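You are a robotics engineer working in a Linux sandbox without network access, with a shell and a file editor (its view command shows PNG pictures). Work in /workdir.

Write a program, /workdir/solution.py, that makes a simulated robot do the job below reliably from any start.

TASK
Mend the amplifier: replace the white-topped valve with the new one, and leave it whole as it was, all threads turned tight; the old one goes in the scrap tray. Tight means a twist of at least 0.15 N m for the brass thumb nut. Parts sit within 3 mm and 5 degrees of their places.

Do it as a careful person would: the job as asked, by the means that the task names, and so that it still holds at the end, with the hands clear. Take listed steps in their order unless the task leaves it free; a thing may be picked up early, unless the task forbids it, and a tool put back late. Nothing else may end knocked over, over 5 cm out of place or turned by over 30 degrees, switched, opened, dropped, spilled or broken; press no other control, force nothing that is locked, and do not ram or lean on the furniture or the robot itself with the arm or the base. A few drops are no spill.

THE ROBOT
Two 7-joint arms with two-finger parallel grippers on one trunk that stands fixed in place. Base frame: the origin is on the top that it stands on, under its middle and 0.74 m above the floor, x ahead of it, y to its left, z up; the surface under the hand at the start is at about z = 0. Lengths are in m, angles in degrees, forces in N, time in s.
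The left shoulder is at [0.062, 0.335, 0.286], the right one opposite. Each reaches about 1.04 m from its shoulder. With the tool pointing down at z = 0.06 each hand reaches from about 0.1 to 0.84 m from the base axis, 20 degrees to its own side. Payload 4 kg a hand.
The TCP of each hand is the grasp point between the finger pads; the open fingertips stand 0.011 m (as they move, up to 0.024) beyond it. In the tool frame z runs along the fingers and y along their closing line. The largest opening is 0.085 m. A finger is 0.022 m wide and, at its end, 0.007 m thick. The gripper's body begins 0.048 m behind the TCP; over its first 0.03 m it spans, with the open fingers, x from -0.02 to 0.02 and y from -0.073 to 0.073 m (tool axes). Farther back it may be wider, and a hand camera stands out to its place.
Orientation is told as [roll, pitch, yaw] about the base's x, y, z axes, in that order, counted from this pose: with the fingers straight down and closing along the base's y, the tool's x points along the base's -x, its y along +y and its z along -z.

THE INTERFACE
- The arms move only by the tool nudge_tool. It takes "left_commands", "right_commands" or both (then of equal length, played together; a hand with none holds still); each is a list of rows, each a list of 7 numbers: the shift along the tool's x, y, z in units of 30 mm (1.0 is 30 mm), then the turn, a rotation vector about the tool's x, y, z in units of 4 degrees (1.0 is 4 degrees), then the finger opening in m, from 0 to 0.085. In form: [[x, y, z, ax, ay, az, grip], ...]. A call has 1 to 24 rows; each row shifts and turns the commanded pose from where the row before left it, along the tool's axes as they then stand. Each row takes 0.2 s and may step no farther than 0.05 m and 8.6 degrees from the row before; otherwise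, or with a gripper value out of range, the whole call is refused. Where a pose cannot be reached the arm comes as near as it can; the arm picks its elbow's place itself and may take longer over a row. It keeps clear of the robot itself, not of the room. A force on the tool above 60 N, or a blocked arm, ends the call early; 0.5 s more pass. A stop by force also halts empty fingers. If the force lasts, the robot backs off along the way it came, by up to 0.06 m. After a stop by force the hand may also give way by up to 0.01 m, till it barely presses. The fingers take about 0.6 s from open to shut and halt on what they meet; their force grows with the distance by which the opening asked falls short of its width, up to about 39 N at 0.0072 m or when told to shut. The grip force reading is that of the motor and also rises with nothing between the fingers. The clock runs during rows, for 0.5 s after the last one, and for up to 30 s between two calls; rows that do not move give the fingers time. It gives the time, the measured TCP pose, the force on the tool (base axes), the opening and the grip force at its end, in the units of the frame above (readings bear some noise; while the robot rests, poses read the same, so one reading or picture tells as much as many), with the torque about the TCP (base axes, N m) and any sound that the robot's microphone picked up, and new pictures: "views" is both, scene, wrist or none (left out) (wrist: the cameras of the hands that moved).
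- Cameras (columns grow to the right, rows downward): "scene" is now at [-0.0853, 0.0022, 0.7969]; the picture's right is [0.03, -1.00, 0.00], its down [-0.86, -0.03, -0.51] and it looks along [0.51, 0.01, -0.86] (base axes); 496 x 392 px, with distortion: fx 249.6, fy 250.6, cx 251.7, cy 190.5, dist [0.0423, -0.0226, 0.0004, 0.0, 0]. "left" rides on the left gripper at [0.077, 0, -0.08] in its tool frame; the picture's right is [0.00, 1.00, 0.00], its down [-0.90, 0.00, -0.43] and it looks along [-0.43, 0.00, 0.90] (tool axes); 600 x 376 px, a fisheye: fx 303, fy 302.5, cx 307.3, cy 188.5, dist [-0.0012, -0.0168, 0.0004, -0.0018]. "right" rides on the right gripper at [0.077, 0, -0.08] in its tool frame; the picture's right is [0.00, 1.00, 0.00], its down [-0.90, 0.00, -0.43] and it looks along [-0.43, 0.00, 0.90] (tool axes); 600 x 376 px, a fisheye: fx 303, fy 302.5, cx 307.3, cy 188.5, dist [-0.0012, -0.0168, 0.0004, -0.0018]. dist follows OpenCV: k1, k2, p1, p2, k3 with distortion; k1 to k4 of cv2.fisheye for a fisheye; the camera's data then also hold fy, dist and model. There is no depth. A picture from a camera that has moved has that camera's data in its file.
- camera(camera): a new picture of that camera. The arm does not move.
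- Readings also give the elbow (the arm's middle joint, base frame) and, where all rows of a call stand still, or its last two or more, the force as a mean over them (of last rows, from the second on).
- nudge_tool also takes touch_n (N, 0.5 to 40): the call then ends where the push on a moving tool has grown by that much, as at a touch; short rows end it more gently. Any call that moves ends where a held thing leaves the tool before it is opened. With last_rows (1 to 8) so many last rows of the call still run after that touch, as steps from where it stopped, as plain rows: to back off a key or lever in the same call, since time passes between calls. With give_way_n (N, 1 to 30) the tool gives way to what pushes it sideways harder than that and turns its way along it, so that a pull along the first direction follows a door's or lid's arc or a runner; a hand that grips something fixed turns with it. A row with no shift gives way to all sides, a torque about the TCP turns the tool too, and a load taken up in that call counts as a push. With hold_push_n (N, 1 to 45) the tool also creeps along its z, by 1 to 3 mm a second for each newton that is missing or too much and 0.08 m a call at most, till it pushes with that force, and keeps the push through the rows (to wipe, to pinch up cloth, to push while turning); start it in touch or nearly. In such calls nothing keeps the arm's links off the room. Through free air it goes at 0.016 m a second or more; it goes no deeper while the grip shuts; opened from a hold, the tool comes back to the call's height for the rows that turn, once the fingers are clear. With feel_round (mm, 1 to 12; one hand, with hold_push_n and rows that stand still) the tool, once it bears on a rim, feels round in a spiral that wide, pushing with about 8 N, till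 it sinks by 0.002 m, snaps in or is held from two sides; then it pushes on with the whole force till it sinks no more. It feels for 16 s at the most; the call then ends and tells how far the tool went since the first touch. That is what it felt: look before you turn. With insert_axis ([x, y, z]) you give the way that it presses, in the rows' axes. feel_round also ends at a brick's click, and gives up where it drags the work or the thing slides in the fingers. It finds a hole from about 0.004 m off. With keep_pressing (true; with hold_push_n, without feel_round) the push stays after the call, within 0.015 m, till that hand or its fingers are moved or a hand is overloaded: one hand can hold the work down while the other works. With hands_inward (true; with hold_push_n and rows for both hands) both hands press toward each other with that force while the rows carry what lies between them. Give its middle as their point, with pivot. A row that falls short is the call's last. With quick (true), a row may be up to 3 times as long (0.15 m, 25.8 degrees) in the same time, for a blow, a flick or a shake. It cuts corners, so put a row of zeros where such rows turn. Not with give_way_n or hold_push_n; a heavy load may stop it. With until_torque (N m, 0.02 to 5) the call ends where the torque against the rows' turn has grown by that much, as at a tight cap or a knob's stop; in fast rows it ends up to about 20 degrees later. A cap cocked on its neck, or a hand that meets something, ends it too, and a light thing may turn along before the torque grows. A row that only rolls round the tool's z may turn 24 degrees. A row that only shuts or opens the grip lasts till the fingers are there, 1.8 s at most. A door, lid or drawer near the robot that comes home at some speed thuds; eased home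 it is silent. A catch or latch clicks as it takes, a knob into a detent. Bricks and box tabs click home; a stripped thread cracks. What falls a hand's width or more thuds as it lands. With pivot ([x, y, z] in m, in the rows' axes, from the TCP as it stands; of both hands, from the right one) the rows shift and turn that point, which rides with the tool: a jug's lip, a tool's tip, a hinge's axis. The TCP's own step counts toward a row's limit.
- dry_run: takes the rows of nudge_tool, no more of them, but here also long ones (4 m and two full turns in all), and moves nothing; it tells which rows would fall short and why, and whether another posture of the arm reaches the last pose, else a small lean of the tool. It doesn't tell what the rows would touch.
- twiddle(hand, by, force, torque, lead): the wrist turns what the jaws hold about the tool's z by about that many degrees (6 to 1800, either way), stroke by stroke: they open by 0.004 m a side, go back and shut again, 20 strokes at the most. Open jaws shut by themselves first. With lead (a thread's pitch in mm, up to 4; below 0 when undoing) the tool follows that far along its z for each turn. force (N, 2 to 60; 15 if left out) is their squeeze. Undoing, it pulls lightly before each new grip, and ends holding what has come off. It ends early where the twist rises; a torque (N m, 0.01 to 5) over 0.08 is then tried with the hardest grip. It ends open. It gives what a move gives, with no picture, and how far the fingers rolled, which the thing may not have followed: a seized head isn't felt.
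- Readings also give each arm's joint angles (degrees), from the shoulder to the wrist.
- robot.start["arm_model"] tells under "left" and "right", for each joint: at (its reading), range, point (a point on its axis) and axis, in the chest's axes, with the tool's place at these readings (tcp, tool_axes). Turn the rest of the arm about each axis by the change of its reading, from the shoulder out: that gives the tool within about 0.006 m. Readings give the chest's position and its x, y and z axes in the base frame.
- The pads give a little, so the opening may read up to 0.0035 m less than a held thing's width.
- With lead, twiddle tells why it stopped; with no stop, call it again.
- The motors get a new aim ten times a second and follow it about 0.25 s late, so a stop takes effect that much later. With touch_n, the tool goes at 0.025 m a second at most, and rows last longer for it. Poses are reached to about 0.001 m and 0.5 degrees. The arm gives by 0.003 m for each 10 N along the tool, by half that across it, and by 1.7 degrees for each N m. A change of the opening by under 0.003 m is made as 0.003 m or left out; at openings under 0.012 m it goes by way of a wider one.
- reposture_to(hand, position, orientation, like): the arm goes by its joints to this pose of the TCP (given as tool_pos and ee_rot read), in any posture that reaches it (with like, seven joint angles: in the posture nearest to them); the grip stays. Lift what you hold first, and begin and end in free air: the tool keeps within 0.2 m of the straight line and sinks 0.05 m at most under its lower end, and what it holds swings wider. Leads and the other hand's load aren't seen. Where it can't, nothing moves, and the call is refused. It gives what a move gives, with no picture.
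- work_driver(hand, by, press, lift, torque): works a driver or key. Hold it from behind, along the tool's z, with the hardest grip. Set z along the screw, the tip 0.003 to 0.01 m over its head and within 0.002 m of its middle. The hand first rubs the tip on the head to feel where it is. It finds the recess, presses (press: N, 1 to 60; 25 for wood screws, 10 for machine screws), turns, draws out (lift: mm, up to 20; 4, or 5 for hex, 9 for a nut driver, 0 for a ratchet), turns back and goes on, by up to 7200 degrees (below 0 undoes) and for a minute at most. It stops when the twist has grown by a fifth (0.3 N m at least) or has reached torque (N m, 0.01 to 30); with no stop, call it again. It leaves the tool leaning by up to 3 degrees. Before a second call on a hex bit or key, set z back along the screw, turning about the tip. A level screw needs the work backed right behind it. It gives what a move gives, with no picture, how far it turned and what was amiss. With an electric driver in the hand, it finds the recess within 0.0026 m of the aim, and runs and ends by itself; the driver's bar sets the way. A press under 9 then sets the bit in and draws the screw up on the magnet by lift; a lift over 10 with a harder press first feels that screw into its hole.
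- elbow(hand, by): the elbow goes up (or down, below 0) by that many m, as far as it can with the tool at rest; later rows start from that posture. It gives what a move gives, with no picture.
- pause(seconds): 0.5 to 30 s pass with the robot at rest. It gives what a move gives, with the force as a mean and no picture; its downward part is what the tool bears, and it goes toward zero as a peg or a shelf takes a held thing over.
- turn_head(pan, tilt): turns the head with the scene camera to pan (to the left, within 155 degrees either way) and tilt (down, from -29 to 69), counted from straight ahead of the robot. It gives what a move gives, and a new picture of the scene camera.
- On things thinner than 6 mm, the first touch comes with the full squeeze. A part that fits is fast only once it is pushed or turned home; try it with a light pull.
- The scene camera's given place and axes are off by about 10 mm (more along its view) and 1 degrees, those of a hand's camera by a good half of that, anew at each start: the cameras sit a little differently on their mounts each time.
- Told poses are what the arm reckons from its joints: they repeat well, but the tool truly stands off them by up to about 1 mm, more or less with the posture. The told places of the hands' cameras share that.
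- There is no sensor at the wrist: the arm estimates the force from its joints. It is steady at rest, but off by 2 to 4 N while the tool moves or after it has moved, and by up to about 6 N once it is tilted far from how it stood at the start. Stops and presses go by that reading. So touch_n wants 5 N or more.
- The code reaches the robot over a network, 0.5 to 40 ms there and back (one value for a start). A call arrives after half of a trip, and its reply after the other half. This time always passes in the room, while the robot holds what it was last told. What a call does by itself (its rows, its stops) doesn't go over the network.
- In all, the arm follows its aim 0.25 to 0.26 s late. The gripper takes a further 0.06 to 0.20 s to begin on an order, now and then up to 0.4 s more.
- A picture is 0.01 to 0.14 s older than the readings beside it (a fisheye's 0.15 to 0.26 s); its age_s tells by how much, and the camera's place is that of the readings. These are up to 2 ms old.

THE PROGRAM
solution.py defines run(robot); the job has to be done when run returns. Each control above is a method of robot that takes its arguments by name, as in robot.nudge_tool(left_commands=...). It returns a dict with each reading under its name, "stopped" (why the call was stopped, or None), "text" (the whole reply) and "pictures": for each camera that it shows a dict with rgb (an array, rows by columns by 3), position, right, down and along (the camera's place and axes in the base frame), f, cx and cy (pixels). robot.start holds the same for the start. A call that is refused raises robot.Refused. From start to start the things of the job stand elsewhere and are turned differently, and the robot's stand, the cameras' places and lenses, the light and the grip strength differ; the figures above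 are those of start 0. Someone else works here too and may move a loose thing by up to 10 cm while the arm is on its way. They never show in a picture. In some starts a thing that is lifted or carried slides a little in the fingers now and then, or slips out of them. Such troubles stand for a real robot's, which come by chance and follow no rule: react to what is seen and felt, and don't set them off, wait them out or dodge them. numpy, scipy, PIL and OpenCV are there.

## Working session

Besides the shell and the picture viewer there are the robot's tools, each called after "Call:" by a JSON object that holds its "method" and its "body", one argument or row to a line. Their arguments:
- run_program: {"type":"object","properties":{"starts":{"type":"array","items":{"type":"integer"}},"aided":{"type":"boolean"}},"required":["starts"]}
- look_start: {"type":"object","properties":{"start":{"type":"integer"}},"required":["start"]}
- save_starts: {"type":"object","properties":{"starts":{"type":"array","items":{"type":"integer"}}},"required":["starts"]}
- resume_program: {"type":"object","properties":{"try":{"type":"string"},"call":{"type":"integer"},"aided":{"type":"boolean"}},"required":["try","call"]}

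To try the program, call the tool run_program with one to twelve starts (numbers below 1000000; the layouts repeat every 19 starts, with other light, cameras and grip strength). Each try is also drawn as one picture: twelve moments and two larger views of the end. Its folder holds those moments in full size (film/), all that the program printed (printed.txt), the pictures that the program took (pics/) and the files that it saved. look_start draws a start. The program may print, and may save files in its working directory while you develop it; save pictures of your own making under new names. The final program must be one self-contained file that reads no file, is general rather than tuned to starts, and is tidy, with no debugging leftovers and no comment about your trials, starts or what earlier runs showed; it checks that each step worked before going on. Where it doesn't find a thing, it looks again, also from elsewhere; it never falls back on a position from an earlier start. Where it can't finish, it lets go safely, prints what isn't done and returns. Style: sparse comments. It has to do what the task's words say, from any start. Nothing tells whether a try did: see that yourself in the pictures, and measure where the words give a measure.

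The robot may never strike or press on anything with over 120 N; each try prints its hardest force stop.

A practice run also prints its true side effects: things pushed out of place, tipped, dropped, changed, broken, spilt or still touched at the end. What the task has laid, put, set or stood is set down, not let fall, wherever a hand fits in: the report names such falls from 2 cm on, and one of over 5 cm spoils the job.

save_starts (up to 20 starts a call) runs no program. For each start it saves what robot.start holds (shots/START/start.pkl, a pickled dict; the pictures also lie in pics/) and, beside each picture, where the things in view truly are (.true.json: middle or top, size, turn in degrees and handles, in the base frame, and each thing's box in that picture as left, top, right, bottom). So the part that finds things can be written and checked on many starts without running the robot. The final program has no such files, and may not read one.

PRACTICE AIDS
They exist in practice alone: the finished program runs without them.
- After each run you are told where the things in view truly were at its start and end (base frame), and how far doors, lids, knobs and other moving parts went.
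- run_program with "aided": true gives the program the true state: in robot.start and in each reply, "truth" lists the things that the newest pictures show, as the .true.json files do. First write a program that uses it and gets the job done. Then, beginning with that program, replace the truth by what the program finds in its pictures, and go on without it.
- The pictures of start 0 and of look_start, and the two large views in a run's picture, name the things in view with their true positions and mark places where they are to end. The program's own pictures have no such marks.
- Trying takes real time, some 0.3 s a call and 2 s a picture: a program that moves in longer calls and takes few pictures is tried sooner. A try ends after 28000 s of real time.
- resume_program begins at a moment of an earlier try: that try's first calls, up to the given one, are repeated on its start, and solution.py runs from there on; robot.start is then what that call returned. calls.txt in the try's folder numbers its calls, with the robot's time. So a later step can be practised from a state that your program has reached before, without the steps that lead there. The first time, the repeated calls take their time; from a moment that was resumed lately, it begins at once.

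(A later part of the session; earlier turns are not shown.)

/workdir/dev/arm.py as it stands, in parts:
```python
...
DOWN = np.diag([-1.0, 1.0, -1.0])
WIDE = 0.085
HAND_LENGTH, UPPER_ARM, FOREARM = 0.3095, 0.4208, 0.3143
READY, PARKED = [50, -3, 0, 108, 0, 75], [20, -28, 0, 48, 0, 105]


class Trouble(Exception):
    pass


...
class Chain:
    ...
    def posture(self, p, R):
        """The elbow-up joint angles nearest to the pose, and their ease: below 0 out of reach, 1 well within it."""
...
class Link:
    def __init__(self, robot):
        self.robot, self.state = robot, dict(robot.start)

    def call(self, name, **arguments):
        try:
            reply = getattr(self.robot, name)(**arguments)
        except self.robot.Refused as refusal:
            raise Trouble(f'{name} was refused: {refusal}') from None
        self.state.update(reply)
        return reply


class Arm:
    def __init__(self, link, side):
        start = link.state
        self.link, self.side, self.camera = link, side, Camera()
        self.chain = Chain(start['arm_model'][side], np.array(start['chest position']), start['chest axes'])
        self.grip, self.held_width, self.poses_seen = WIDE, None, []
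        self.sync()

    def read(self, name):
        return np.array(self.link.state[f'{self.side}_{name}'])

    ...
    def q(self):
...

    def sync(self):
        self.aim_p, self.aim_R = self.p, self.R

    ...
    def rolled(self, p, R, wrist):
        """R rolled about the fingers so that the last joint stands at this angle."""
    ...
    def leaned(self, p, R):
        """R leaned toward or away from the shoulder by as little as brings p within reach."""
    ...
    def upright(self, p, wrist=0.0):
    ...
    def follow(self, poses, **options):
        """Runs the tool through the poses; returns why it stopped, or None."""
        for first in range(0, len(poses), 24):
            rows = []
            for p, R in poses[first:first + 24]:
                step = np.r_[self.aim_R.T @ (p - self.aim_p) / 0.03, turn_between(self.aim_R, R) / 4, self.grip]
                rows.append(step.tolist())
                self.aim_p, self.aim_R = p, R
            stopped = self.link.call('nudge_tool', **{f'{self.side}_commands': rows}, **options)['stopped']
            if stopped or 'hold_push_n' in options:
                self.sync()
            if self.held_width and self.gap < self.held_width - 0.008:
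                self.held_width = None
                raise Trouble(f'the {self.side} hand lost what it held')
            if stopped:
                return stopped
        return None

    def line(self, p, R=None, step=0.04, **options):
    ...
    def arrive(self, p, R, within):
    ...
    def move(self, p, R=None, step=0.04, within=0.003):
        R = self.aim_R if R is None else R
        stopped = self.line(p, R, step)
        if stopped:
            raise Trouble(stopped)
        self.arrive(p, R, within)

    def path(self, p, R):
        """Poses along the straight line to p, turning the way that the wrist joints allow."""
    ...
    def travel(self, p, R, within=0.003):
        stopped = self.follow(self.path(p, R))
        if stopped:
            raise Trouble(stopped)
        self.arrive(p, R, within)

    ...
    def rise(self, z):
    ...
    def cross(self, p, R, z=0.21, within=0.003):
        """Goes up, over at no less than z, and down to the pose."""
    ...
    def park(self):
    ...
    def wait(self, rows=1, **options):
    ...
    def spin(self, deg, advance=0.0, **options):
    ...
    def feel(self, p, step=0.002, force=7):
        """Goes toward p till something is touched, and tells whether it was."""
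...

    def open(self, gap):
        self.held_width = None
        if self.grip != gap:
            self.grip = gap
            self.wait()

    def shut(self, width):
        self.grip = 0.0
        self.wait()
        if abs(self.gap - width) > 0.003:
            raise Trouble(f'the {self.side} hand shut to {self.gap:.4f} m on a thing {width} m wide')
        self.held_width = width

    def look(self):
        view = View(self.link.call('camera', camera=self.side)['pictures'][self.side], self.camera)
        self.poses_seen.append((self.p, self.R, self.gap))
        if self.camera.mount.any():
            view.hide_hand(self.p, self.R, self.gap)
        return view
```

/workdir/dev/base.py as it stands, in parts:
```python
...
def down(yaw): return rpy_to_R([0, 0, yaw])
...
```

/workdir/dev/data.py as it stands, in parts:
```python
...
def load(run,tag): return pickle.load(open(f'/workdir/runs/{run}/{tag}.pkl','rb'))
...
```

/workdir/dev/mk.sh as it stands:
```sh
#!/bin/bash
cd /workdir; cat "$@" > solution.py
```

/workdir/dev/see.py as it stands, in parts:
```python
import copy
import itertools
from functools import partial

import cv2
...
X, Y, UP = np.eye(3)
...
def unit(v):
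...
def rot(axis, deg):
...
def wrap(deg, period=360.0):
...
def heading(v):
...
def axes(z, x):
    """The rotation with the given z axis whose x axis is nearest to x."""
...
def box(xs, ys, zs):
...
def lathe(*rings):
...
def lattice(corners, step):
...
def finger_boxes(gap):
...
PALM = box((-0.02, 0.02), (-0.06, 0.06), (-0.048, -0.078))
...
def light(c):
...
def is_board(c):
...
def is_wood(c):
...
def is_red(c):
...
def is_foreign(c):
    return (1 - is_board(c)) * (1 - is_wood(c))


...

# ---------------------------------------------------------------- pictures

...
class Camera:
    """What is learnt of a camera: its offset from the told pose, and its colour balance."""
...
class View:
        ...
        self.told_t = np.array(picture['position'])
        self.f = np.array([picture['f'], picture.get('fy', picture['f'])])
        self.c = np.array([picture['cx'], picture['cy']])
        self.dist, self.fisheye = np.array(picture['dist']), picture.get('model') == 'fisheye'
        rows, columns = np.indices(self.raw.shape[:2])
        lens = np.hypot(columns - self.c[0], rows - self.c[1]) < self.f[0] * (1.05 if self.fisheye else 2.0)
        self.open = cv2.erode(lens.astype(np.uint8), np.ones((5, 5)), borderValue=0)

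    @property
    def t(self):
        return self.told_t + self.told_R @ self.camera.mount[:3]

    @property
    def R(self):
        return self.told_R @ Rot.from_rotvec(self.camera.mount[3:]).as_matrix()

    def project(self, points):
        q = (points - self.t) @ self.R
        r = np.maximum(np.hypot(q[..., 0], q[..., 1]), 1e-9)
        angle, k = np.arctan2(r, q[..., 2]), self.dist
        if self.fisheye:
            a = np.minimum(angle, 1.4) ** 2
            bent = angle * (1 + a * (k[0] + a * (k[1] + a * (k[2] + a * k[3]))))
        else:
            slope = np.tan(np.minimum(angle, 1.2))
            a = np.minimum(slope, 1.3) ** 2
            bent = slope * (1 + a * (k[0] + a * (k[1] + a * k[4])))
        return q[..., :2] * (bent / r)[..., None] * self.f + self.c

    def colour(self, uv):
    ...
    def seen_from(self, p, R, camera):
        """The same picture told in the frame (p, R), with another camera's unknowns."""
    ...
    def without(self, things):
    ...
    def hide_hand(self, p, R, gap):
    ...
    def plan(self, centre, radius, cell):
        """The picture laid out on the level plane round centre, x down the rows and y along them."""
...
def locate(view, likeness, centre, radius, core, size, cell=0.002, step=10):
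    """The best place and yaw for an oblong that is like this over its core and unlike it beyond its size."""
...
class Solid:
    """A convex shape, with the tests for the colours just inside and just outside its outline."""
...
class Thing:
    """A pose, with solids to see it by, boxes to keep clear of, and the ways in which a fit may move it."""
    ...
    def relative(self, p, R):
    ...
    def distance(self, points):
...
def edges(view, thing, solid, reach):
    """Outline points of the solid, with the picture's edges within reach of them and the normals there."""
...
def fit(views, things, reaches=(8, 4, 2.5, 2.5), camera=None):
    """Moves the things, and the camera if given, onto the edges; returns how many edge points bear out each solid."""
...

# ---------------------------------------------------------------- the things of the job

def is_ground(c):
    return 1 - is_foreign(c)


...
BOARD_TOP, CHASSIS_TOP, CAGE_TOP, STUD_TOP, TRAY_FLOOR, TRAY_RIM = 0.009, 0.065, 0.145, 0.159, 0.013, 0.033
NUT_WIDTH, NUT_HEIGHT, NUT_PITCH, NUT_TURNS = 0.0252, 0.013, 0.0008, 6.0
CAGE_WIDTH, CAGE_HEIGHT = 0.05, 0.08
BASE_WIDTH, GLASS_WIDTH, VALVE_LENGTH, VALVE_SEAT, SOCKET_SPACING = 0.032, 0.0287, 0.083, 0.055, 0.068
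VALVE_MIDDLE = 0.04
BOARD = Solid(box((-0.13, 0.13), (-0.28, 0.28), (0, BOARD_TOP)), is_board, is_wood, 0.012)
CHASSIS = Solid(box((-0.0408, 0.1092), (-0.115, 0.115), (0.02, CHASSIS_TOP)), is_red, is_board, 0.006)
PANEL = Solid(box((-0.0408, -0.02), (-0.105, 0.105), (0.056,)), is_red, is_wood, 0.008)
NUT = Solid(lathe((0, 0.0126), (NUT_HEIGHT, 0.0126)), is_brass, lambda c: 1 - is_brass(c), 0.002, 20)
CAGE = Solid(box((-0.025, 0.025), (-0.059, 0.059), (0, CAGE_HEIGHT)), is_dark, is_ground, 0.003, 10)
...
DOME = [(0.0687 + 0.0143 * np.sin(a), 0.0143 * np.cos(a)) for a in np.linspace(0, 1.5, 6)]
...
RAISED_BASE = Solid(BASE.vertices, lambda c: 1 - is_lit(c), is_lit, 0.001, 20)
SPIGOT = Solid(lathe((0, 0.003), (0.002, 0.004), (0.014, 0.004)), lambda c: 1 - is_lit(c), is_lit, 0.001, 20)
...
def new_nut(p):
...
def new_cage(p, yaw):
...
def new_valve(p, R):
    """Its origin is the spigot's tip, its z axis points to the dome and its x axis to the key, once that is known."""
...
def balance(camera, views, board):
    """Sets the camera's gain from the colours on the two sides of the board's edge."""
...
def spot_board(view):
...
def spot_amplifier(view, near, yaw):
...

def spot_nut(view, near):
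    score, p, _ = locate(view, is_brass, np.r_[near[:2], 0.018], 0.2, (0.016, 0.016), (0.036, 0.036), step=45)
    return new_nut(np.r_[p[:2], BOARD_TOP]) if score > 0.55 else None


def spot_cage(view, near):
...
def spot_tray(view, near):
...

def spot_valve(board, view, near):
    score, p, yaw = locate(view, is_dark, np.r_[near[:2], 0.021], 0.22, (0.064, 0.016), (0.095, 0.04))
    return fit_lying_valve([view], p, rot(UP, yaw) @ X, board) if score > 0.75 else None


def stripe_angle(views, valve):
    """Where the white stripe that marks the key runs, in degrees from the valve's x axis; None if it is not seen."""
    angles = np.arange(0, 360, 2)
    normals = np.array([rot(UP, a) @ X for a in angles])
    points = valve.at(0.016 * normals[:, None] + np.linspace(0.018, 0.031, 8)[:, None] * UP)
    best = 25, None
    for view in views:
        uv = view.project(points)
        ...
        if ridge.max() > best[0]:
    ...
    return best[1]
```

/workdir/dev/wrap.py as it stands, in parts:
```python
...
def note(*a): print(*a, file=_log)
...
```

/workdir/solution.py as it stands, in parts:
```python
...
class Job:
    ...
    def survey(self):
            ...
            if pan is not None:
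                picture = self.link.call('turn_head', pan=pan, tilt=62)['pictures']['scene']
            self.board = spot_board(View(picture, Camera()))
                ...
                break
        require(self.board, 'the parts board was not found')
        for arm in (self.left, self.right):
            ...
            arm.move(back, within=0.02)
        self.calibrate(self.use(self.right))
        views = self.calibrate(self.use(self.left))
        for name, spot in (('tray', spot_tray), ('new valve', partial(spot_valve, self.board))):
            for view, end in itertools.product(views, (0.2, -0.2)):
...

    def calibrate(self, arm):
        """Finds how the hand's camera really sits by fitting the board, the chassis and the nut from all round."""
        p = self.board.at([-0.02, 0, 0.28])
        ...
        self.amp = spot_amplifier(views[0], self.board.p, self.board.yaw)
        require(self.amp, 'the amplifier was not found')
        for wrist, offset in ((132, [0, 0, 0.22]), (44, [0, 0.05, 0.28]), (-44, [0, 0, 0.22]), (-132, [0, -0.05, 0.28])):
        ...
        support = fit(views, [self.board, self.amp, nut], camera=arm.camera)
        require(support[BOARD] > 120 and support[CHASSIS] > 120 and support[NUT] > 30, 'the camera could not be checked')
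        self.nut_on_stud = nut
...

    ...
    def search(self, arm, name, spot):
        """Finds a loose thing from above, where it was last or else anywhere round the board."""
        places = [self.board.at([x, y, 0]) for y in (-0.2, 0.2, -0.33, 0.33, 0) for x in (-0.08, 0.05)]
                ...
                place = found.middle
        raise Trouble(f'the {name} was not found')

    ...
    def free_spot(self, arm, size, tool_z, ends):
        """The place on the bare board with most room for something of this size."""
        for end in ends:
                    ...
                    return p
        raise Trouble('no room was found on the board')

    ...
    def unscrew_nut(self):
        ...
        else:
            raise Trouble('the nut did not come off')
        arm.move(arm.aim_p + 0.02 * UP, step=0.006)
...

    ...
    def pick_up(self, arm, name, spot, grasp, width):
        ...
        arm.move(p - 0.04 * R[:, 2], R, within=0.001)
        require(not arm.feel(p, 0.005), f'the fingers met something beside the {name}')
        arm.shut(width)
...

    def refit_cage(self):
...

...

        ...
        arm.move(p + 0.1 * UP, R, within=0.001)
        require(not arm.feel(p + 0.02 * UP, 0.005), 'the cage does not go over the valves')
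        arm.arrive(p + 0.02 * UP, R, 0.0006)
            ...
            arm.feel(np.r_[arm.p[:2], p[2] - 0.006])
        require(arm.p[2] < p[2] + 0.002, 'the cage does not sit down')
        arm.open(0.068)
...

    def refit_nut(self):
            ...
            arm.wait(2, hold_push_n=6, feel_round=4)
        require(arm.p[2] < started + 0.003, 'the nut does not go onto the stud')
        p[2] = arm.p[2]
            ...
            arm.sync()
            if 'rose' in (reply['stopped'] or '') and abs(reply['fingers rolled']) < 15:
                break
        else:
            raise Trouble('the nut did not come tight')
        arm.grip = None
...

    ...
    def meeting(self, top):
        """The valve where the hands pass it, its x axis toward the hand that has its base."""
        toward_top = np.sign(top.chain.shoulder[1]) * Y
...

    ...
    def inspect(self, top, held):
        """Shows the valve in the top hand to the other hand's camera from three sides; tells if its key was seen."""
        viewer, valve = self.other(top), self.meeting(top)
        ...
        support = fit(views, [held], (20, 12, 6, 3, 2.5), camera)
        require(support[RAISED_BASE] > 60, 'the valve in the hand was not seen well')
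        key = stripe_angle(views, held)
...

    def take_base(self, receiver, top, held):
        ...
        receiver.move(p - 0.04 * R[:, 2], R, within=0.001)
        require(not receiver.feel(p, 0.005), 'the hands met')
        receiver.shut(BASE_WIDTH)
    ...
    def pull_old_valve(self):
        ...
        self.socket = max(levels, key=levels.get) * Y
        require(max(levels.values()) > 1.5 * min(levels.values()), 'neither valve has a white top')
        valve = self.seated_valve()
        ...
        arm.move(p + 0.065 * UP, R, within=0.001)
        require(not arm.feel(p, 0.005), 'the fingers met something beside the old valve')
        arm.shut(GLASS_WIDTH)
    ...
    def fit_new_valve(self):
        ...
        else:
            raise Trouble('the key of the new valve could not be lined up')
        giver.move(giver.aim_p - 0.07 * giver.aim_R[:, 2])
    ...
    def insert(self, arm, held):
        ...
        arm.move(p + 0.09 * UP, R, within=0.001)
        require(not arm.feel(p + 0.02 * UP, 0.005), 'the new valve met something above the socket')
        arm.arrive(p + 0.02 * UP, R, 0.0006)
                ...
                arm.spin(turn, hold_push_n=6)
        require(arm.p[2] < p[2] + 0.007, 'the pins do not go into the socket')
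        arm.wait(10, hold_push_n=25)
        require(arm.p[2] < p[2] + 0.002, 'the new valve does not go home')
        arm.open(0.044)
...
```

```bash
cd /workdir && cp dev/job.py dev/job_nominal.py && cp dev/arm.py dev/arm_nominal.py && python3 - <<'EOF'
import re
s=open('dev/see.py').read()
s=s.replace("import itertools\nfrom functools import partial\n","import itertools\nfrom collections import namedtuple\n")
s=s.replace("    return (1 - is_board(c)) * (1 - is_wood(c))\n","    return (1 - is_board(c)) * (1 - is_wood(c))\n")
s=s.replace("box((-0.0408, 0.1092), (-0.115, 0.115), (0.02, CHASSIS_TOP))","box((-0.0415, 0.1096), (-0.116, 0.116), (0.02, CHASSIS_TOP))")
s=s.replace("PANEL = Solid(box((-0.0408, -0.02)","PANEL = Solid(box((-0.0415, -0.02)")
s=s.replace("""def is_ground(c):
    return 1 - is_foreign(c)
""","""def is_ground(c):
    return 1 - is_foreign(c) * (1 - is_red(c))
""")
s=s.replace('''# ---------------------------------------------------------------- the things of the job
''','''def borne_out(view, thing):
    return sum(len(edges(view, thing, solid, 1.5)[0]) for solid in thing.solids)


# ---------------------------------------------------------------- the things of the job
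''')
s=s.replace('''def spot_nut(view, near):
    score, p, _ = locate(view, is_brass, np.r_[near[:2], 0.018], 0.2, (0.016, 0.016), (0.036, 0.036), step=45)
    return new_nut(np.r_[p[:2], BOARD_TOP]) if score > 0.55 else None
''','''def spot_nut(view, near, board, amp):
    for floor, under in ((CAGE_TOP, amp), (CHASSIS_TOP, amp), (BOARD_TOP, board), (0, None)):
        score, p, _ = locate(view, is_brass, np.r_[near[:2], floor + 0.009], 0.2, (0.016, 0.016), (0.036, 0.036), step=45)
        p = np.r_[p[:2], floor]
        if score > 0.55 and (not under or under.distance(p[None] - 0.002 * UP) < 0):
            return new_nut(p)
    return None
''')
s=s.replace("def spot_valve(board, view, near):","def spot_valve(view, near, board):")
s=s.replace('''def stripe_angle(views, valve):''','''def top_level(views, valve):
    """How light the valve's dome is."""
    rings = lathe(*DOME[1:])
    normals = unit(rings - DOME[0][0] * UP) @ valve.R.T
    seen = [v.colour(v.project(valve.at(rings[normals @ unit(v.t - valve.p) > 0.3]))) for v in views]
    return np.median(light(np.vstack(seen)))


def stripe_angle(views, valve):''')
open('dev/see.py','w').write(s)

a=open('dev/arm.py').read()
a=a.replace('''class Trouble(Exception):
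    pass
''','''Load = namedtuple('Load', 'name thing width')


class Trouble(Exception):
    pass


def require(condition, complaint):
    if not condition:
        raise Trouble(complaint)
''').replace("[20, -28, 0, 48, 0, 105]\n\n\nLoad","[20, -28, 0, 48, 0, 105]\n\nLoad")
a=a.replace('''        self.robot, self.state = robot, dict(robot.start)
''','''        self.robot, self.state = robot, dict(robot.start)
        self.arms = Arm(self, 'left'), Arm(self, 'right')
''')
a=a.replace('''        self.state.update(reply)
        return reply
''','''        self.state.update(reply)
        for arm in self.arms:
            if arm.load and not arm.holding:
                raise Trouble(f'the {arm.load.name} slipped out of the {arm.side} hand')
        return reply
''')
a=a.replace("self.grip, self.held_width, self.poses_seen = WIDE, None, []","self.grip, self.load = WIDE, None")
a=a.replace('''    def sync(self):''','''    @property
    def holding(self):
        return self.load is not None and self.gap > self.load.width - 0.008

    @property
    def carried(self):
        return self.load.thing.carried(self.p, self.R)

    def placing(self, place):
        """The hand's pose with its load at that place."""
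        R = place.R @ self.load.thing.R.T
        return place.p - R @ self.load.thing.p, R

    def sync(self):''')
a=a.replace('''            if self.held_width and self.gap < self.held_width - 0.008:
                self.held_width = None
                raise Trouble(f'the {self.side} hand lost what it held')
''','')
a=a[:a.index("    def open(self, gap):")]+'''    def open(self, gap):
        self.load = None
        if self.grip != gap:
            self.grip = gap
            self.wait()

    def shut(self, width):
        self.grip = 0.0
        self.wait()
        require(abs(self.gap - width) < 0.003, f'the {self.side} hand shut to {self.gap:.4f} m instead of {width} m')

    def take(self, name, thing, width):
        """Shuts on the thing, which the jaws centre and square up between them."""
        self.shut(width)
        held = thing.relative(self.p, self.R)
        held.p[1], held.R = 0.0, axes(held.R[:, 2] * [1, 0, 1], held.R[:, 0])
        self.load = Load(name, held, width)

    def back_off(self, by, step=0.015):
        self.move(self.aim_p - by * self.aim_R[:, 2], step=step, within=0.01)

    def picture(self):
        return View(self.link.call('camera', camera=self.side)['pictures'][self.side], self.camera)

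    def look(self):
        view = self.picture()
        view.hide_hand(self.p, self.R, self.gap)
        return view.without([self.carried]) if self.load else view
'''
a=a.replace('''        stopped = self.line(p, R, step)
        if stopped:
            raise Trouble(stopped)
''','''        stopped = self.line(p, R, step)
        require(not stopped, stopped)
''').replace('''        stopped = self.follow(self.path(p, R))
        if stopped:
            raise Trouble(stopped)
''','''        stopped = self.follow(self.path(p, R))
        require(not stopped, stopped)
''').replace('''        self.sync()
        if stopped:
            raise Trouble(stopped)
''','''        self.sync()
        require(not stopped, stopped)
''')
open('dev/arm.py','w').write(a)
EOF
cat > dev/job.py <<'EOF'


# ---------------------------------------------------------------- the job

HAND = np.vstack([lattice(part, 0.015) for part in (
    PALM, box((-0.04, 0.04), (-0.04, 0.04), (-0.078, -0.35)), box((0.04, 0.1), (-0.025, 0.025), (-0.062, -0.2)))])
BASE_GRIP, GLASS_GRIP, GRIP_DEPTH = 0.024, 0.0664, 0.013
NUT_GRIP, CAGE_GRIP = 0.0265, 0.0815
NUT_OPENING, CAGE_OPENING, VALVE_OPENING, PASSING_OPENING = 0.038, 0.068, 0.044, 0.056
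STROKE = 264
MEETING = np.array([0.33, 0.0, 0.25])
ATTEMPTS = 6


def hand_points(*gaps):
    return np.vstack([lattice(part, 0.006) for gap in gaps for part in finger_boxes(gap)] + [HAND])


def clearance(points, things):
    return min(thing.distance(points).min() for thing in things)


def apart(a, b):
    return np.linalg.norm((a - b)[:2])


def base_grasp(valve):
    """The hand's pose on the base of a valve whose x axis points at the hand, the camera on the side of the pins."""
    R = axes(-valve.R[:, 0], -valve.R[:, 2])
    return valve.at([0, 0, BASE_GRIP]) - GRIP_DEPTH * R[:, 2], R


def laid_valve(middle, way):
    return new_valve(middle - VALVE_MIDDLE * way, axes(way, UP))


class Job:
    def __init__(self, robot):
        self.link = Link(robot)
        self.left, self.right = self.link.arms
        self.board = self.amp = self.socket = self.cage_grip = None
        self.loose = {}
        self.nut_out = 0.0
        self.cage_on = True

    def other(self, arm):
        return self.right if arm is self.left else self.left

    def use(self, arm):
        self.other(arm).park()
        return arm

    @property
    def holder(self):
        return next((arm for arm in self.link.arms if arm.load), None)

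    def fixtures(self):
        """The robot's own posts, the block on the board and the leaflet behind it."""
        post = box((-0.04, 0.04), (-0.04, 0.04), (0, 0.34))
        feet = [np.zeros(3)] + [arm.chain.point[0] * [1, 1, 0] for arm in self.link.arms]
        return [Thing([], foot, rot(UP, yaw), bulk=[post]) for foot in feet for yaw in (0, 45)] + [
            Thing([], self.board.at([-0.064, -0.2, 0]), self.board.R, bulk=[box((-0.022, 0.022), (-0.022, 0.022), (0, 0.025))]),
            Thing([], self.board.at([0.145, 0, 0]), self.board.R @ rot(Y, 25), bulk=[box((0, 0.02), (-0.26, 0.26), (0, 0.3))])]

    def obstacles(self, but=None):
        return self.fixtures() + [self.amp] + [thing for name, thing in self.loose.items() if name != but]

    # ---- looking

    def survey(self):
        picture = self.link.state['pictures'].get('scene')
        for pan in (0, 30, -30, None):
            self.board = picture and spot_board(View(picture, Camera()))
            if self.board or pan is None:
                break
            picture = self.link.call('turn_head', pan=pan, tilt=62)['pictures']['scene']
        require(self.board, 'the parts board was not found')
        for arm in self.link.arms:
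            if not arm.parked:
                side = np.sign(arm.chain.shoulder[1])
                arm.move(np.array([min(arm.p[0], 0.3), side * max(side * arm.p[1], 0.15), 0.34]), within=0.02)
        self.calibrate(self.use(self.right))
        views = self.calibrate(self.use(self.left))
        for name, view, end in itertools.product(('tray', 'new valve'), views, (0.2, -0.2)):
            found = name not in self.loose and self.spot(name, view, self.board.at([0, end, 0]))
            if found:
                self.loose[name] = found

    def calibrate(self, arm):
        """Finds how the hand's camera really sits by fitting the board, the chassis and the nut from all round."""
        arm.camera.mount = np.zeros(6)
        p = self.board.at([-0.02, 0, 0.28])
        arm.cross(p, arm.upright(p))
        views, poses = [arm.picture()], [(arm.p, arm.R, arm.gap)]
        self.amp = spot_amplifier(views[0], self.board.p, self.board.yaw)
        require(self.amp, 'the amplifier was not found')
        for wrist, offset in ((132, [0, 0, 0.22]), (44, [0, 0.05, 0.28]), (-44, [0, 0, 0.22]), (-132, [0, -0.05, 0.28])):
            p = self.amp.at(offset)
            arm.travel(p, arm.upright(p, wrist))
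            views.append(arm.picture())
            poses.append((arm.p, arm.R, arm.gap))
        fit(views, [self.board, self.amp], (30, 20, 10, 5), arm.camera)
        balance(arm.camera, views, self.board)
        nut = new_nut(self.amp.at([0, 0, CAGE_TOP]))
        support = fit(views, [self.board, self.amp, nut], camera=arm.camera)
        note('calibrate', list(support.values()), self.amp.p, self.amp.yaw, nut.p, arm.camera.mount)
        require(support[BOARD] > 120 and support[CHASSIS] > 120 and support[NUT] > 30, 'the camera could not be checked')
        for view, pose in zip(views, poses):
            view.hide_hand(*pose)
        return views

    def sight_amplifier(self, arm, z=0.21):
        """Fits the amplifier in two views from opposite sides, and follows it if it has been moved."""
        for _ in range(4):
            p, views = self.amp.at([0, 0, z]), []
            for wrist in sorted((90, -90), key=lambda wrist: abs(wrist - arm.q[6])):
                arm.cross(p, arm.upright(p, wrist), z)
                views.append(arm.look())
            fit(views, [self.amp])
            note('amp', self.amp.p, self.amp.yaw, [borne_out(view, self.amp) for view in views])
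            if min(borne_out(view, self.amp) for view in views) > 20 and apart(self.amp.p, p) < 0.015:
                return views
            self.amp = spot_amplifier(views[-1], p, self.amp.yaw) or self.amp
            fit(views[-1:], [self.amp], (12, 8, 4, 2.5))
        raise Trouble('the amplifier was not found')

    def spot(self, name, view, near):
        if name == 'nut':
            return spot_nut(view.without(self.fixtures()), near, self.board, self.amp)
        view = view.without(self.obstacles(name))
        if name == 'tray':
            return spot_tray(view, near)
        if name == 'cage':
            return spot_cage(view, near)
        valve = spot_valve(view, near, self.board)
        if valve:
            note('top level', name, top_level([view], valve))
        return valve

    def search(self, arm, name):
        """Finds a loose thing from above, where it was last or else anywhere round the board."""
        places = [self.board.at([x, y, 0]) for y in (-0.2, 0.2, -0.33, 0.33, 0) for x in (-0.08, 0.05)]
        if name in self.loose:
            places.insert(0, self.loose[name].middle)
        for place in places:
            for _ in range(3):
                view = self.look_down(arm, place)
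                found = self.spot(name, view, place)
                if found is None:
                    break
                self.loose[name] = found
                if apart(found.middle, place) < 0.06:
                    fit([view], [found], (12, 8, 4, 2.5))
                    note('found', name, found.middle, found.yaw, heading(found.R[:, 2]))
                    return view, found
                place = found.middle
        raise Trouble(f'the {name} was not found')

    def look_down(self, arm, place, z=0.21):
        p = np.r_[place[:2], max(z, 0.255) if arm.load else z]
        out = (p - arm.chain.shoulder) * [1, 1, 0]
        p += unit(out) * (np.clip(np.linalg.norm(out), 0.24, 0.62) - np.linalg.norm(out))
        arm.cross(p, arm.upright(p), p[2], within=0.02)
        return arm.look()

    def free_spot(self, arm, size, tool_z, ends):
        """The place on the bare board with most room for something of this size."""
        footprint = lattice(box((-size[0] / 2, size[0] / 2), (-size[1] / 2, size[1] / 2), (0,)), 0.012) @ self.board.R.T
        for end in ends:
            centre = self.board.at([0.05, end * 0.2, BOARD_TOP])
            grid, colours, shown = self.look_down(arm, centre, 0.24).plan(centre, 0.2, 0.004)
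            bare = cv2.medianBlur(((is_board(colours) > 0.5) & shown).astype(np.uint8), 5)
            room = cv2.distanceTransform(bare, cv2.DIST_L2, 3) * 0.004
            options = []
            for p in grid[20:-20:2, 20:-20:2].reshape(-1, 3):
                cells = np.round((p + footprint - grid[0, 0]) / 0.004).astype(int)
                options.append((room[cells[:, 0], cells[:, 1]].min(), tuple(p)))
            for margin, p in sorted(options, reverse=True):
                p, at = np.array(p), np.r_[p[:2], tool_z]
                if margin > 0.008 and arm.ease(at, arm.rolled(at, DOWN, 0)) > 0 and self.amp.distance(at[None]) > 0.06:
                    return p
        raise Trouble('no room was found on the board')

    # ---- picking up and setting down

    def reach_for(self, arm, p, R, opening, clear, name):
        """Brings the open hand from that far back down onto its grasp, feeling its way."""
        arm.open(opening)
        arm.cross(p - clear * R[:, 2], R, within=0.001)
        require(not arm.feel(p, 0.005), f'the fingers met something beside the {name}')

    def pick_up(self, arm, name, grasp, width, opening):
        """Takes an upright thing, looking at it again from close by before the hand goes down."""
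        left_at = self.loose.get(name)
        view, thing = self.search(arm, name)
        p, R = grasp(thing)
        arm.open(opening)
        arm.cross(p + 0.065 * UP, R)
        close, before = arm.look(), thing.p
        fit([close], [thing], (12, 8, 4, 2.5))
        note('close', name, thing.p, thing.yaw, borne_out(close, thing), left_at and (left_at.p, left_at.yaw))
        require(borne_out(close, thing) > 15 and apart(thing.p, before) < 0.008, f'the {name} is not where it was')
        fit([view, close], [thing])
        note('both', name, thing.p, thing.yaw)
        if left_at and np.linalg.norm(thing.p - left_at.p) < 0.002 and abs(wrap(thing.yaw - left_at.yaw, 180)) < 2:
            thing = left_at
        self.reach_for(arm, *grasp(thing), opening, 0.04, name)
        arm.take(name, thing, width)
        del self.loose[name]

    def set_down(self, arm, place, p, R, opening, z=0.21):
        arm.cross(p + 0.045 * UP, R, z)
        if not arm.feel(p + 0.006 * UP, 0.005):
            arm.feel(p - 0.015 * UP, 0.0015)
        require(abs(arm.p[2] - p[2]) < 0.012, f'something is in the way of the {arm.load.name}')
        place.p[:2] += (arm.p - p)[:2]
        self.loose[arm.load.name] = place
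        arm.open(opening)
        arm.back_off(0.06)

    def lay_down(self, arm, middle, way):
        """Lays the valve that is held by its base there, whichever way round is easier."""
        places = [laid_valve(middle, sign * way) for sign in (1, -1)]
        place = max(places, key=lambda place: arm.ease(*arm.placing(place)))
        require(arm.ease(*arm.placing(place)) > 0, f'the place for the {arm.load.name} is out of reach')
        self.set_down(arm, place, *arm.placing(place), BASE_WIDTH + 0.008, 0.24)

    # ---- the nut

    def nut_on_stud(self, views):
        nut = new_nut(self.amp.at([0, 0, CAGE_TOP + NUT_PITCH * min(self.nut_out, NUT_TURNS)]))
        support = fit(views, [nut])[NUT]
        note('nut', nut.p, support)
        return nut if support > 16 and apart(nut.p, self.amp.p) < 0.004 else None

    def stud_grasp(self, arm, roll):
        p = self.amp.at([0, 0, CAGE_TOP + NUT_GRIP + NUT_PITCH * min(self.nut_out, NUT_TURNS)])
        return p, arm.rolled(p, DOWN, roll * arm.chain.roll_sign)

    def take_nut(self, arm):
        def grasp(nut):
            p, points = nut.at([0, 0, NUT_GRIP]), hand_points(NUT_OPENING)
            turns = [arm.rolled(p, DOWN, wrist) for wrist in (0, 30, -30, 60, -60, 90, -90, 120, -120)]
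            return p, max(turns, key=lambda R: min(clearance(p + points @ R.T, self.obstacles('nut')), 0.01))

        nut = self.nut_on_stud(self.sight_amplifier(arm))
        if nut:
            self.loose.pop('nut', None)
            self.unscrew(arm, nut)
        else:
            self.pick_up(arm, 'nut', grasp, NUT_WIDTH, NUT_OPENING)

    def unscrew(self, arm, nut):
        self.amp.p[:2] = nut.p[:2]
        self.reach_for(arm, *self.stud_grasp(arm, STROKE / 2), NUT_OPENING, 0.035, 'nut')
        for _ in range(14):
            arm.arrive(*self.stud_grasp(arm, STROKE / 2), 0.0012)
            arm.take('nut', nut, NUT_WIDTH)
            last = self.nut_out + STROKE / 360 > NUT_TURNS
            if last:
                arm.line(arm.aim_p + 0.001 * UP)
            self.stroke(arm, -STROKE)
            if last and not arm.feel(arm.aim_p + 0.008 * UP, 0.001):
                self.nut_out = NUT_TURNS
                arm.back_off(0.02, 0.006)
                return
            arm.open(NUT_OPENING)
            arm.spin(STROKE)
        raise Trouble('the nut did not come off')

    def stroke(self, arm, deg, **options):
        before = arm.q[6]
        stopped = arm.spin(deg, 0 if 'hold_push_n' in options else NUT_PITCH * deg / 360, **options)
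        self.nut_out -= (arm.q[6] - before) * arm.chain.roll_sign / 360
        return stopped

    def put_nut_aside(self, arm, spot):
        p = spot + NUT_GRIP * UP
        self.set_down(arm, new_nut(spot), p, arm.rolled(p, DOWN, 0), NUT_OPENING)

    def remove_nut(self):
        arm = self.use(self.left)
        spot = self.free_spot(arm, (0.05, 0.05), 0.035, (-1, 1))
        if not arm.load:
            self.take_nut(arm)
        self.put_nut_aside(arm, spot)

    def start_nut(self, arm):
        self.sight_amplifier(arm)
        p, R = self.stud_grasp(arm, -STROKE / 2)
        arm.travel(p + 0.035 * UP, R)
        arm.move(p + 0.013 * UP, R, step=0.01, within=0.0006)
        arm.feel(p - 0.005 * UP, 0.0015, 6)
        if arm.p[2] > p[2] + 0.004:
            arm.wait(2, hold_push_n=6, feel_round=4)
        require(abs(arm.p[2] - p[2]) < 0.003, 'the nut does not go onto the stud')
        self.stroke(arm, STROKE, hold_push_n=4)
        arm.open(NUT_OPENING)

    def refit_nut(self):
        arm = self.use(self.left)
        if arm.load:
            self.put_nut_aside(arm, self.free_spot(arm, (0.05, 0.05), 0.035, (-1, 1)))
        if self.nut_out < NUT_TURNS - 0.1 and self.nut_on_stud(self.sight_amplifier(arm)):
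            self.reach_for(arm, *self.stud_grasp(arm, STROKE / 2), NUT_OPENING, 0.035, 'nut')
        else:
            self.take_nut(arm)
            self.nut_out = NUT_TURNS
            self.start_nut(arm)
        while self.nut_out > 0.5 + STROKE / 360:
            arm.spin((-STROKE / 2 - arm.q[6] * arm.chain.roll_sign))
            arm.arrive(*self.stud_grasp(arm, -STROKE / 2), 0.0012)
            arm.shut(NUT_WIDTH)
            stopped = self.stroke(arm, STROKE, until_torque=0.15)
            arm.open(NUT_OPENING)
            if stopped:
                break
        arm.spin(-arm.q[6] * arm.chain.roll_sign)
        arm.arrive(*self.stud_grasp(arm, 0), 0.0012)
        for _ in range(6):
            reply = self.link.call('twiddle', hand=arm.side, by=540, force=30, torque=0.28, lead=1000 * NUT_PITCH)
            arm.sync()
            arm.grip = arm.gap
            self.nut_out -= abs(reply['fingers rolled']) / 360
            if 'rose' in (reply['stopped'] or '') and abs(reply['fingers rolled']) < 15:
                break
        else:
            raise Trouble('the nut did not come tight')
        note('nut out', self.nut_out)
        self.nut_out = 0.0
        arm.open(NUT_OPENING)
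        arm.back_off(0.04)

    # ---- the cage

    def across(self, arm):
        """The upright hand, in the amplifier's frame, that closes from front to back and is easier on the wrist."""
        p = self.amp.at([0, 0, CAGE_TOP])
        return min((rot(UP, yaw) @ DOWN for yaw in (90, -90)), key=lambda R: abs(arm.chain.posture(p, self.amp.R @ R)[0][6]))

    def cage_in_place(self, views):
        cage = new_cage(self.amp.at([0, 0, CHASSIS_TOP]), self.amp.yaw)
        cage.free = [0, 1, 2, 5]
        support = fit(views, [cage])[CAGE]
        note('cage', cage.p, cage.yaw, support)
        return cage if support > 60 and apart(cage.p, self.amp.p) < 0.008 else None

    def take_cage(self, arm):
        def grasp(cage):
            return cage.at([0, 0, CAGE_GRIP]), rot(UP, wrap(cage.yaw - self.amp.yaw, 180)) @ self.amp.R @ self.cage_grip

        if self.cage_in_place(self.sight_amplifier(arm)):
            self.loose.pop('cage', None)
            cage = new_cage(self.amp.at([0, 0, CHASSIS_TOP]), self.amp.yaw)
            self.reach_for(arm, *grasp(cage), CAGE_OPENING, 0.05, 'cage')
            arm.take('cage', cage, CAGE_WIDTH)
        else:
            self.pick_up(arm, 'cage', grasp, CAGE_WIDTH, CAGE_OPENING)
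        arm.back_off(0.02, 0.005)
        arm.back_off(0.09, 0.012)

    def cage_spot(self, arm):
        return new_cage(self.free_spot(arm, (CAGE_WIDTH, 0.118), 0.09, (1, -1)), self.board.yaw)

    def put_cage_aside(self, arm, place):
        self.set_down(arm, place, place.at([0, 0, CAGE_GRIP]), place.R @ self.cage_grip, CAGE_OPENING, 0.255)

    def remove_cage(self):
        arm = self.use(self.left)
        self.cage_grip = self.across(arm)
        place = self.cage_spot(arm)
        if not arm.load:
            self.take_cage(arm)
        self.put_cage_aside(arm, place)

    def refit_cage(self):
        arm = self.use(self.left)
        if arm.load:
            self.put_cage_aside(arm, self.cage_spot(arm))
        self.take_cage(arm)
        p, R = self.amp.at([0, 0, CHASSIS_TOP + CAGE_GRIP]), self.amp.R @ self.cage_grip
        arm.cross(p + 0.11 * UP, R, 0.255, within=0.001)
        view = arm.look()
        note('amp still', borne_out(view, self.amp))
        require(borne_out(view, self.amp) > 8, 'the amplifier is not where it was')
        require(not arm.feel(p + 0.025 * UP, 0.005), 'the cage does not go over the valves')
        arm.arrive(p + 0.025 * UP, R, 0.0006)
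        arm.feel(p - 0.006 * UP)
        if arm.p[2] > p[2] + 0.003:
            arm.wait(2, hold_push_n=10, feel_round=4)
            arm.feel(np.r_[arm.p[:2], p[2] - 0.006])
        require(arm.p[2] < p[2] + 0.002, 'the cage does not sit down')
        arm.open(CAGE_OPENING)
        arm.back_off(0.06)
        require(self.cage_in_place(self.sight_amplifier(arm)), 'the cage is not in its place')

    # ---- passing a valve between the hands

    def meeting(self, top):
        """The valve where the hands pass it, its x axis toward the hand that has its base."""
        toward_top = np.sign(top.chain.shoulder[1]) * Y
        R = axes(UP + 0.36 * toward_top, -toward_top)
        return new_valve(MEETING - BASE_GRIP * R[:, 2], R)

    def glass_grasp(self, top, wrist):
        valve = self.meeting(top)
        p = valve.at([0, 0, GLASS_GRIP])
        return p, top.rolled(p, axes(-valve.R[:, 2], X), wrist)

    def inspect(self, top):
        """Shows the valve in the top hand to the other hand's camera from three sides; tells if its key was seen."""
        viewer, held = self.other(top), top.load.thing
        side = 1 if top.q[6] > 0 else -1
        top.cross(*self.glass_grasp(top, 115 * side), 0.26)
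        p, R = base_grasp(self.meeting(top))
        viewer.open(PASSING_OPENING)
        viewer.cross(p - 0.05 * R[:, 2], R, min(0.26, viewer.aim_p[2]))
        camera, views = Camera(), []
        camera.gain = viewer.camera.gain
        for wrist in (115 * side, 0, -115 * side):
            if views:
                top.travel(*self.glass_grasp(top, wrist))
            views.append(viewer.look().seen_from(top.p, top.R, camera))
        held.solids, held.free = [RAISED_BASE, SPIGOT], [0, 1, 2, 3, 4]
        support = fit(views, [held], (20, 12, 6, 3, 2.5), camera)
        key = stripe_angle(views, held)
        note('held', held.p, held.R[:, 2], held.yaw, key, list(support.values()), top.carried.middle)
        require(support[RAISED_BASE] > 60, 'the valve in the hand was not seen well')
        if key is not None:
            held.R = held.R @ rot(UP, key)
        return key is not None

    def pass_down(self, top):
        receiver, valve = self.other(top), top.carried
        valve = new_valve(valve.p, axes(valve.R[:, 2], self.meeting(top).R[:, 0]))
        p, R = base_grasp(valve)
        receiver.move(p - 0.04 * R[:, 2], R, within=0.001)
        require(not receiver.feel(p, 0.005), 'the hands met')
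        receiver.take(top.load.name, valve, BASE_WIDTH)
        top.open(PASSING_OPENING)
        top.back_off(0.015)

    def pass_up(self, giver, turn):
        """The top hand takes the valve by its glass, with its x axis as near to turn's as the valve allows."""
        top, valve = self.other(giver), giver.carried
        p, R = valve.at([0, 0, GLASS_GRIP]), axes(-valve.R[:, 2], turn[:, 0])
        top.travel(p + (top.aim_p - p) @ R[:, 2] * R[:, 2], R, 0.001)
        require(not top.feel(p, 0.005), 'the hands met')
        top.take(giver.load.name, valve, GLASS_WIDTH)
        giver.open(PASSING_OPENING)
        giver.back_off(0.05)

    def lying_grasp(self, name, valve, arms):
        """The best way for one of the arms to take the lying valve by its base."""
        points, obstacles = hand_points(BASE_WIDTH, VALVE_OPENING), self.obstacles(name)
        straight = axes(-axes(valve.R[:, 2], UP)[:, 0], -valve.R[:, 2])
        options = []
        for roll, pitch, depth in itertools.product(range(-30, 31, 6), range(-30, 19, 6), (0.013, 0.016, 0.019)):
            R = straight @ rot(X, roll) @ rot(Y, pitch)
            p = valve.at([0, 0, BASE_GRIP]) - depth * R[:, 2]
            hand = p + points @ R.T
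            if min(hand[:, 2].min(), clearance(hand, [self.board])) < 0:
                continue
            low = hand[:, 2] < p[2] + 0.025
            room = min(clearance(hand[low], obstacles) / 0.004, clearance(hand[~low], obstacles) / 0.012, 1)
            for arm in arms:
                ease = min(arm.ease(p, R), arm.ease(p - 0.04 * R[:, 2], R))
                if min(room, ease) > 0:
                    options.append(((abs(roll) + 0.7 * abs(pitch)) / 30 + 100 * depth - 3 * room - 2 * ease, arm, p, R))
        require(options, f'no way was found to take the {name}')
        return min(options, key=lambda option: option[0])[1:]

    def take_lying_valve(self, name):
        valve = self.search(self.use(self.right if self.left.parked else self.left), name)[1]
        arm, p, R = self.lying_grasp(name, valve, self.link.arms)
        self.use(arm).open(VALVE_OPENING)
        arm.cross(p - 0.07 * R[:, 2], arm.leaned(p - 0.07 * R[:, 2], R), within=0.01)
        valve = self.spot(name, arm.look(), valve.middle)
        require(valve, f'the {name} is not where it was')
        before, self.loose[name] = self.loose[name], valve
        note('valve', valve.middle, heading(valve.R[:, 2]))
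        require(apart(valve.middle, before.middle) < 0.03, f'the {name} is not where it was')
        arm, p, R = self.lying_grasp(name, valve, [arm])
        arm.move(p - 0.04 * R[:, 2], R, within=0.001)
        require(not arm.feel(p, 0.004), f'the fingers met something beside the {name}')
        arm.take(name, new_valve(valve.p, axes(valve.R[:, 2], -R[:, 2])), BASE_WIDTH)
        del self.loose[name]
        arm.back_off(0.04, 0.012)

    # ---- the valves

    def seat(self, socket):
        return new_valve(self.amp.at(socket + VALVE_SEAT * UP), self.amp.R @ rot(UP, 180))

    def stands(self, views, socket):
        """Whether a valve stands in the socket: it then hides the red chassis behind it."""
        points = self.seat(socket).at(lathe((0.06, 0.008), (0.07, 0.008)))
        red = np.mean([is_red(view.colour(view.project(points))) for view in views])
        note('red behind', red)
        return red < 0.3

    def grip_standing(self, arm, name):
        valve = self.seat(self.socket)
        self.reach_for(arm, valve.at([0, 0, GLASS_GRIP]), self.amp.R @ self.across(arm), VALVE_OPENING, 0.07, name)
        arm.take(name, valve, GLASS_WIDTH)
        self.loose.pop(name, None)

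    def take_old_valve(self):
        arm = self.use(self.left)
        views = self.sight_amplifier(arm)
        if self.socket is None:
            sockets = sorted((side * SOCKET_SPACING / 2 * Y for side in (1, -1)), key=lambda s: top_level(views, self.seat(s)))
            plain, white = (top_level(views, self.seat(socket)) for socket in sockets)
            note('domes', plain, white, sockets[1])
            require(white > 1.3 * plain, 'neither valve has a white top')
            self.socket = sockets[1]
        if self.stands(views, self.socket):
            self.grip_standing(arm, 'old valve')
            arm.back_off(0.02, 0.003)
            arm.back_off(0.11)
        else:
            self.take_lying_valve('old valve')

    def scrap_old_valve(self):
        if not self.holder:
            self.take_old_valve()
        if self.holder.load.width == GLASS_WIDTH:
            top = self.holder
            self.inspect(top)
            self.pass_down(top)
            top.back_off(0.045)
        arm = self.use(self.holder)
        tray = self.search(arm, 'tray')[1]
        self.lay_down(arm, tray.at([0, 0, TRAY_FLOOR + BASE_WIDTH / 2]), tray.R[:, 1])
        arm.look()

    def present(self, giver):
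        top = self.other(giver)
        giver.cross(*giver.placing(self.meeting(top)), 0.24)
        giver.picture()
        p, R = self.glass_grasp(top, 115)
        top.open(PASSING_OPENING)
        top.cross(p - 0.05 * R[:, 2], R, 0.3)
        self.pass_up(giver, R)

    def line_up_key(self, top):
        """Takes the valve anew till its key will face the socket's with the fingers clear of the stud."""
        wanted = heading(self.across(top).T @ -X)
        for _ in range(5):
            off = wrap(top.load.thing.yaw - wanted) if self.inspect(top) else 50
            note('off', off)
            if abs(off) < 25:
                self.other(top).back_off(0.07, 0.03)
                return
            p, R = self.glass_grasp(top, -off / 2 * top.chain.roll_sign)
            top.travel(p, R)
            self.pass_down(top)
            self.pass_up(self.other(top), R @ rot(UP, off))
        raise Trouble('the key of the new valve could not be lined up')

    def insert(self, arm):
        self.sight_amplifier(arm, 0.245)
        p, R = arm.placing(self.seat(self.socket))
        arm.cross(p + 0.115 * UP, R, within=0.001)
        require(not arm.feel(p + 0.025 * UP, 0.005), 'the new valve met something above the socket')
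        arm.arrive(p + 0.025 * UP, R, 0.0006)
        arm.picture()
        arm.feel(p - 0.003 * UP, 0.0015, 6)
        if arm.p[2] > p[2] + 0.012:
            arm.wait(2, hold_push_n=8, feel_round=4)
        for turn in (8, -16, 24, -32):
            if arm.p[2] > p[2] + 0.007:
                arm.spin(turn, hold_push_n=6)
        require(arm.p[2] < p[2] + 0.007, 'the pins do not go into the socket')
        arm.wait(10, hold_push_n=25)
        require(arm.p[2] < p[2] + 0.002, 'the new valve does not go home')
        arm.open(VALVE_OPENING)
        arm.back_off(0.07)

    def fit_new_valve(self):
        if not self.holder:
            self.take_lying_valve('new valve')
        if self.holder.load.width == BASE_WIDTH:
            self.present(self.holder)
        self.line_up_key(self.holder)
        self.insert(self.use(self.holder))

    # ---- getting out of trouble

    def recover(self):
        """Frees both hands from whatever they are at, keeping hold of what comes along."""
        for arm in self.link.arms:
            arm.sync()
            if arm.load and not arm.holding:
                self.loose[arm.load.name], arm.load = arm.carried, None
        for arm in sorted(self.link.arms, key=lambda arm: arm.holding):
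            if arm.parked or arm.holding and not arm.feel(arm.aim_p - 0.03 * arm.aim_R[:, 2], 0.003, 12):
                continue
            if arm.grip == 0 and arm.gap > 0.005:
                arm.open(min(arm.gap + 0.012, WIDE))
            arm.line(arm.aim_p - 0.05 * arm.aim_R[:, 2], step=0.015)
            arm.open(max(arm.grip, VALVE_OPENING))

    def attempt(self, step):
        for tried in range(ATTEMPTS):
            try:
                if tried:
                    self.recover()
                step()
                return True
            except Trouble as trouble:
                print(f'{step.__name__}: {trouble}')
                note('TROUBLE', trouble)
        return False

    def finish(self):
        views = self.sight_amplifier(self.use(self.left))
        require(self.nut_on_stud(views) and self.cage_in_place(views), 'the amplifier is not whole')
        self.left.rise(0.3)


def run(robot):
    job = Job(robot)
    steps = [job.survey, job.remove_nut, job.remove_cage, job.scrap_old_valve, job.fit_new_valve, job.refit_cage,
             job.refit_nut, job.finish]
    while steps and job.attempt(steps[0]):
        steps.pop(0)
    if steps:
        print('Not done:', ', '.join(step.__name__.replace('_', ' ') for step in steps))
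    else:
        print('Done.')
EOF
sed -i 's/^ATTEMPTS = 6/ATTEMPTS = 3/' dev/job.py
dev/mk.sh dev/see.py dev/arm.py dev/job.py dev/wrap.py; python3 -m pyflakes solution.py 2>/dev/null | head; python3 -c "import ast;ast.parse(open('solution.py').read())"; nproc; ls runs | tail -8
```

```text
2
016_start0
016_start3
017_start0
017_start3
018_start0
018_start1
018_start3
018_start8
```

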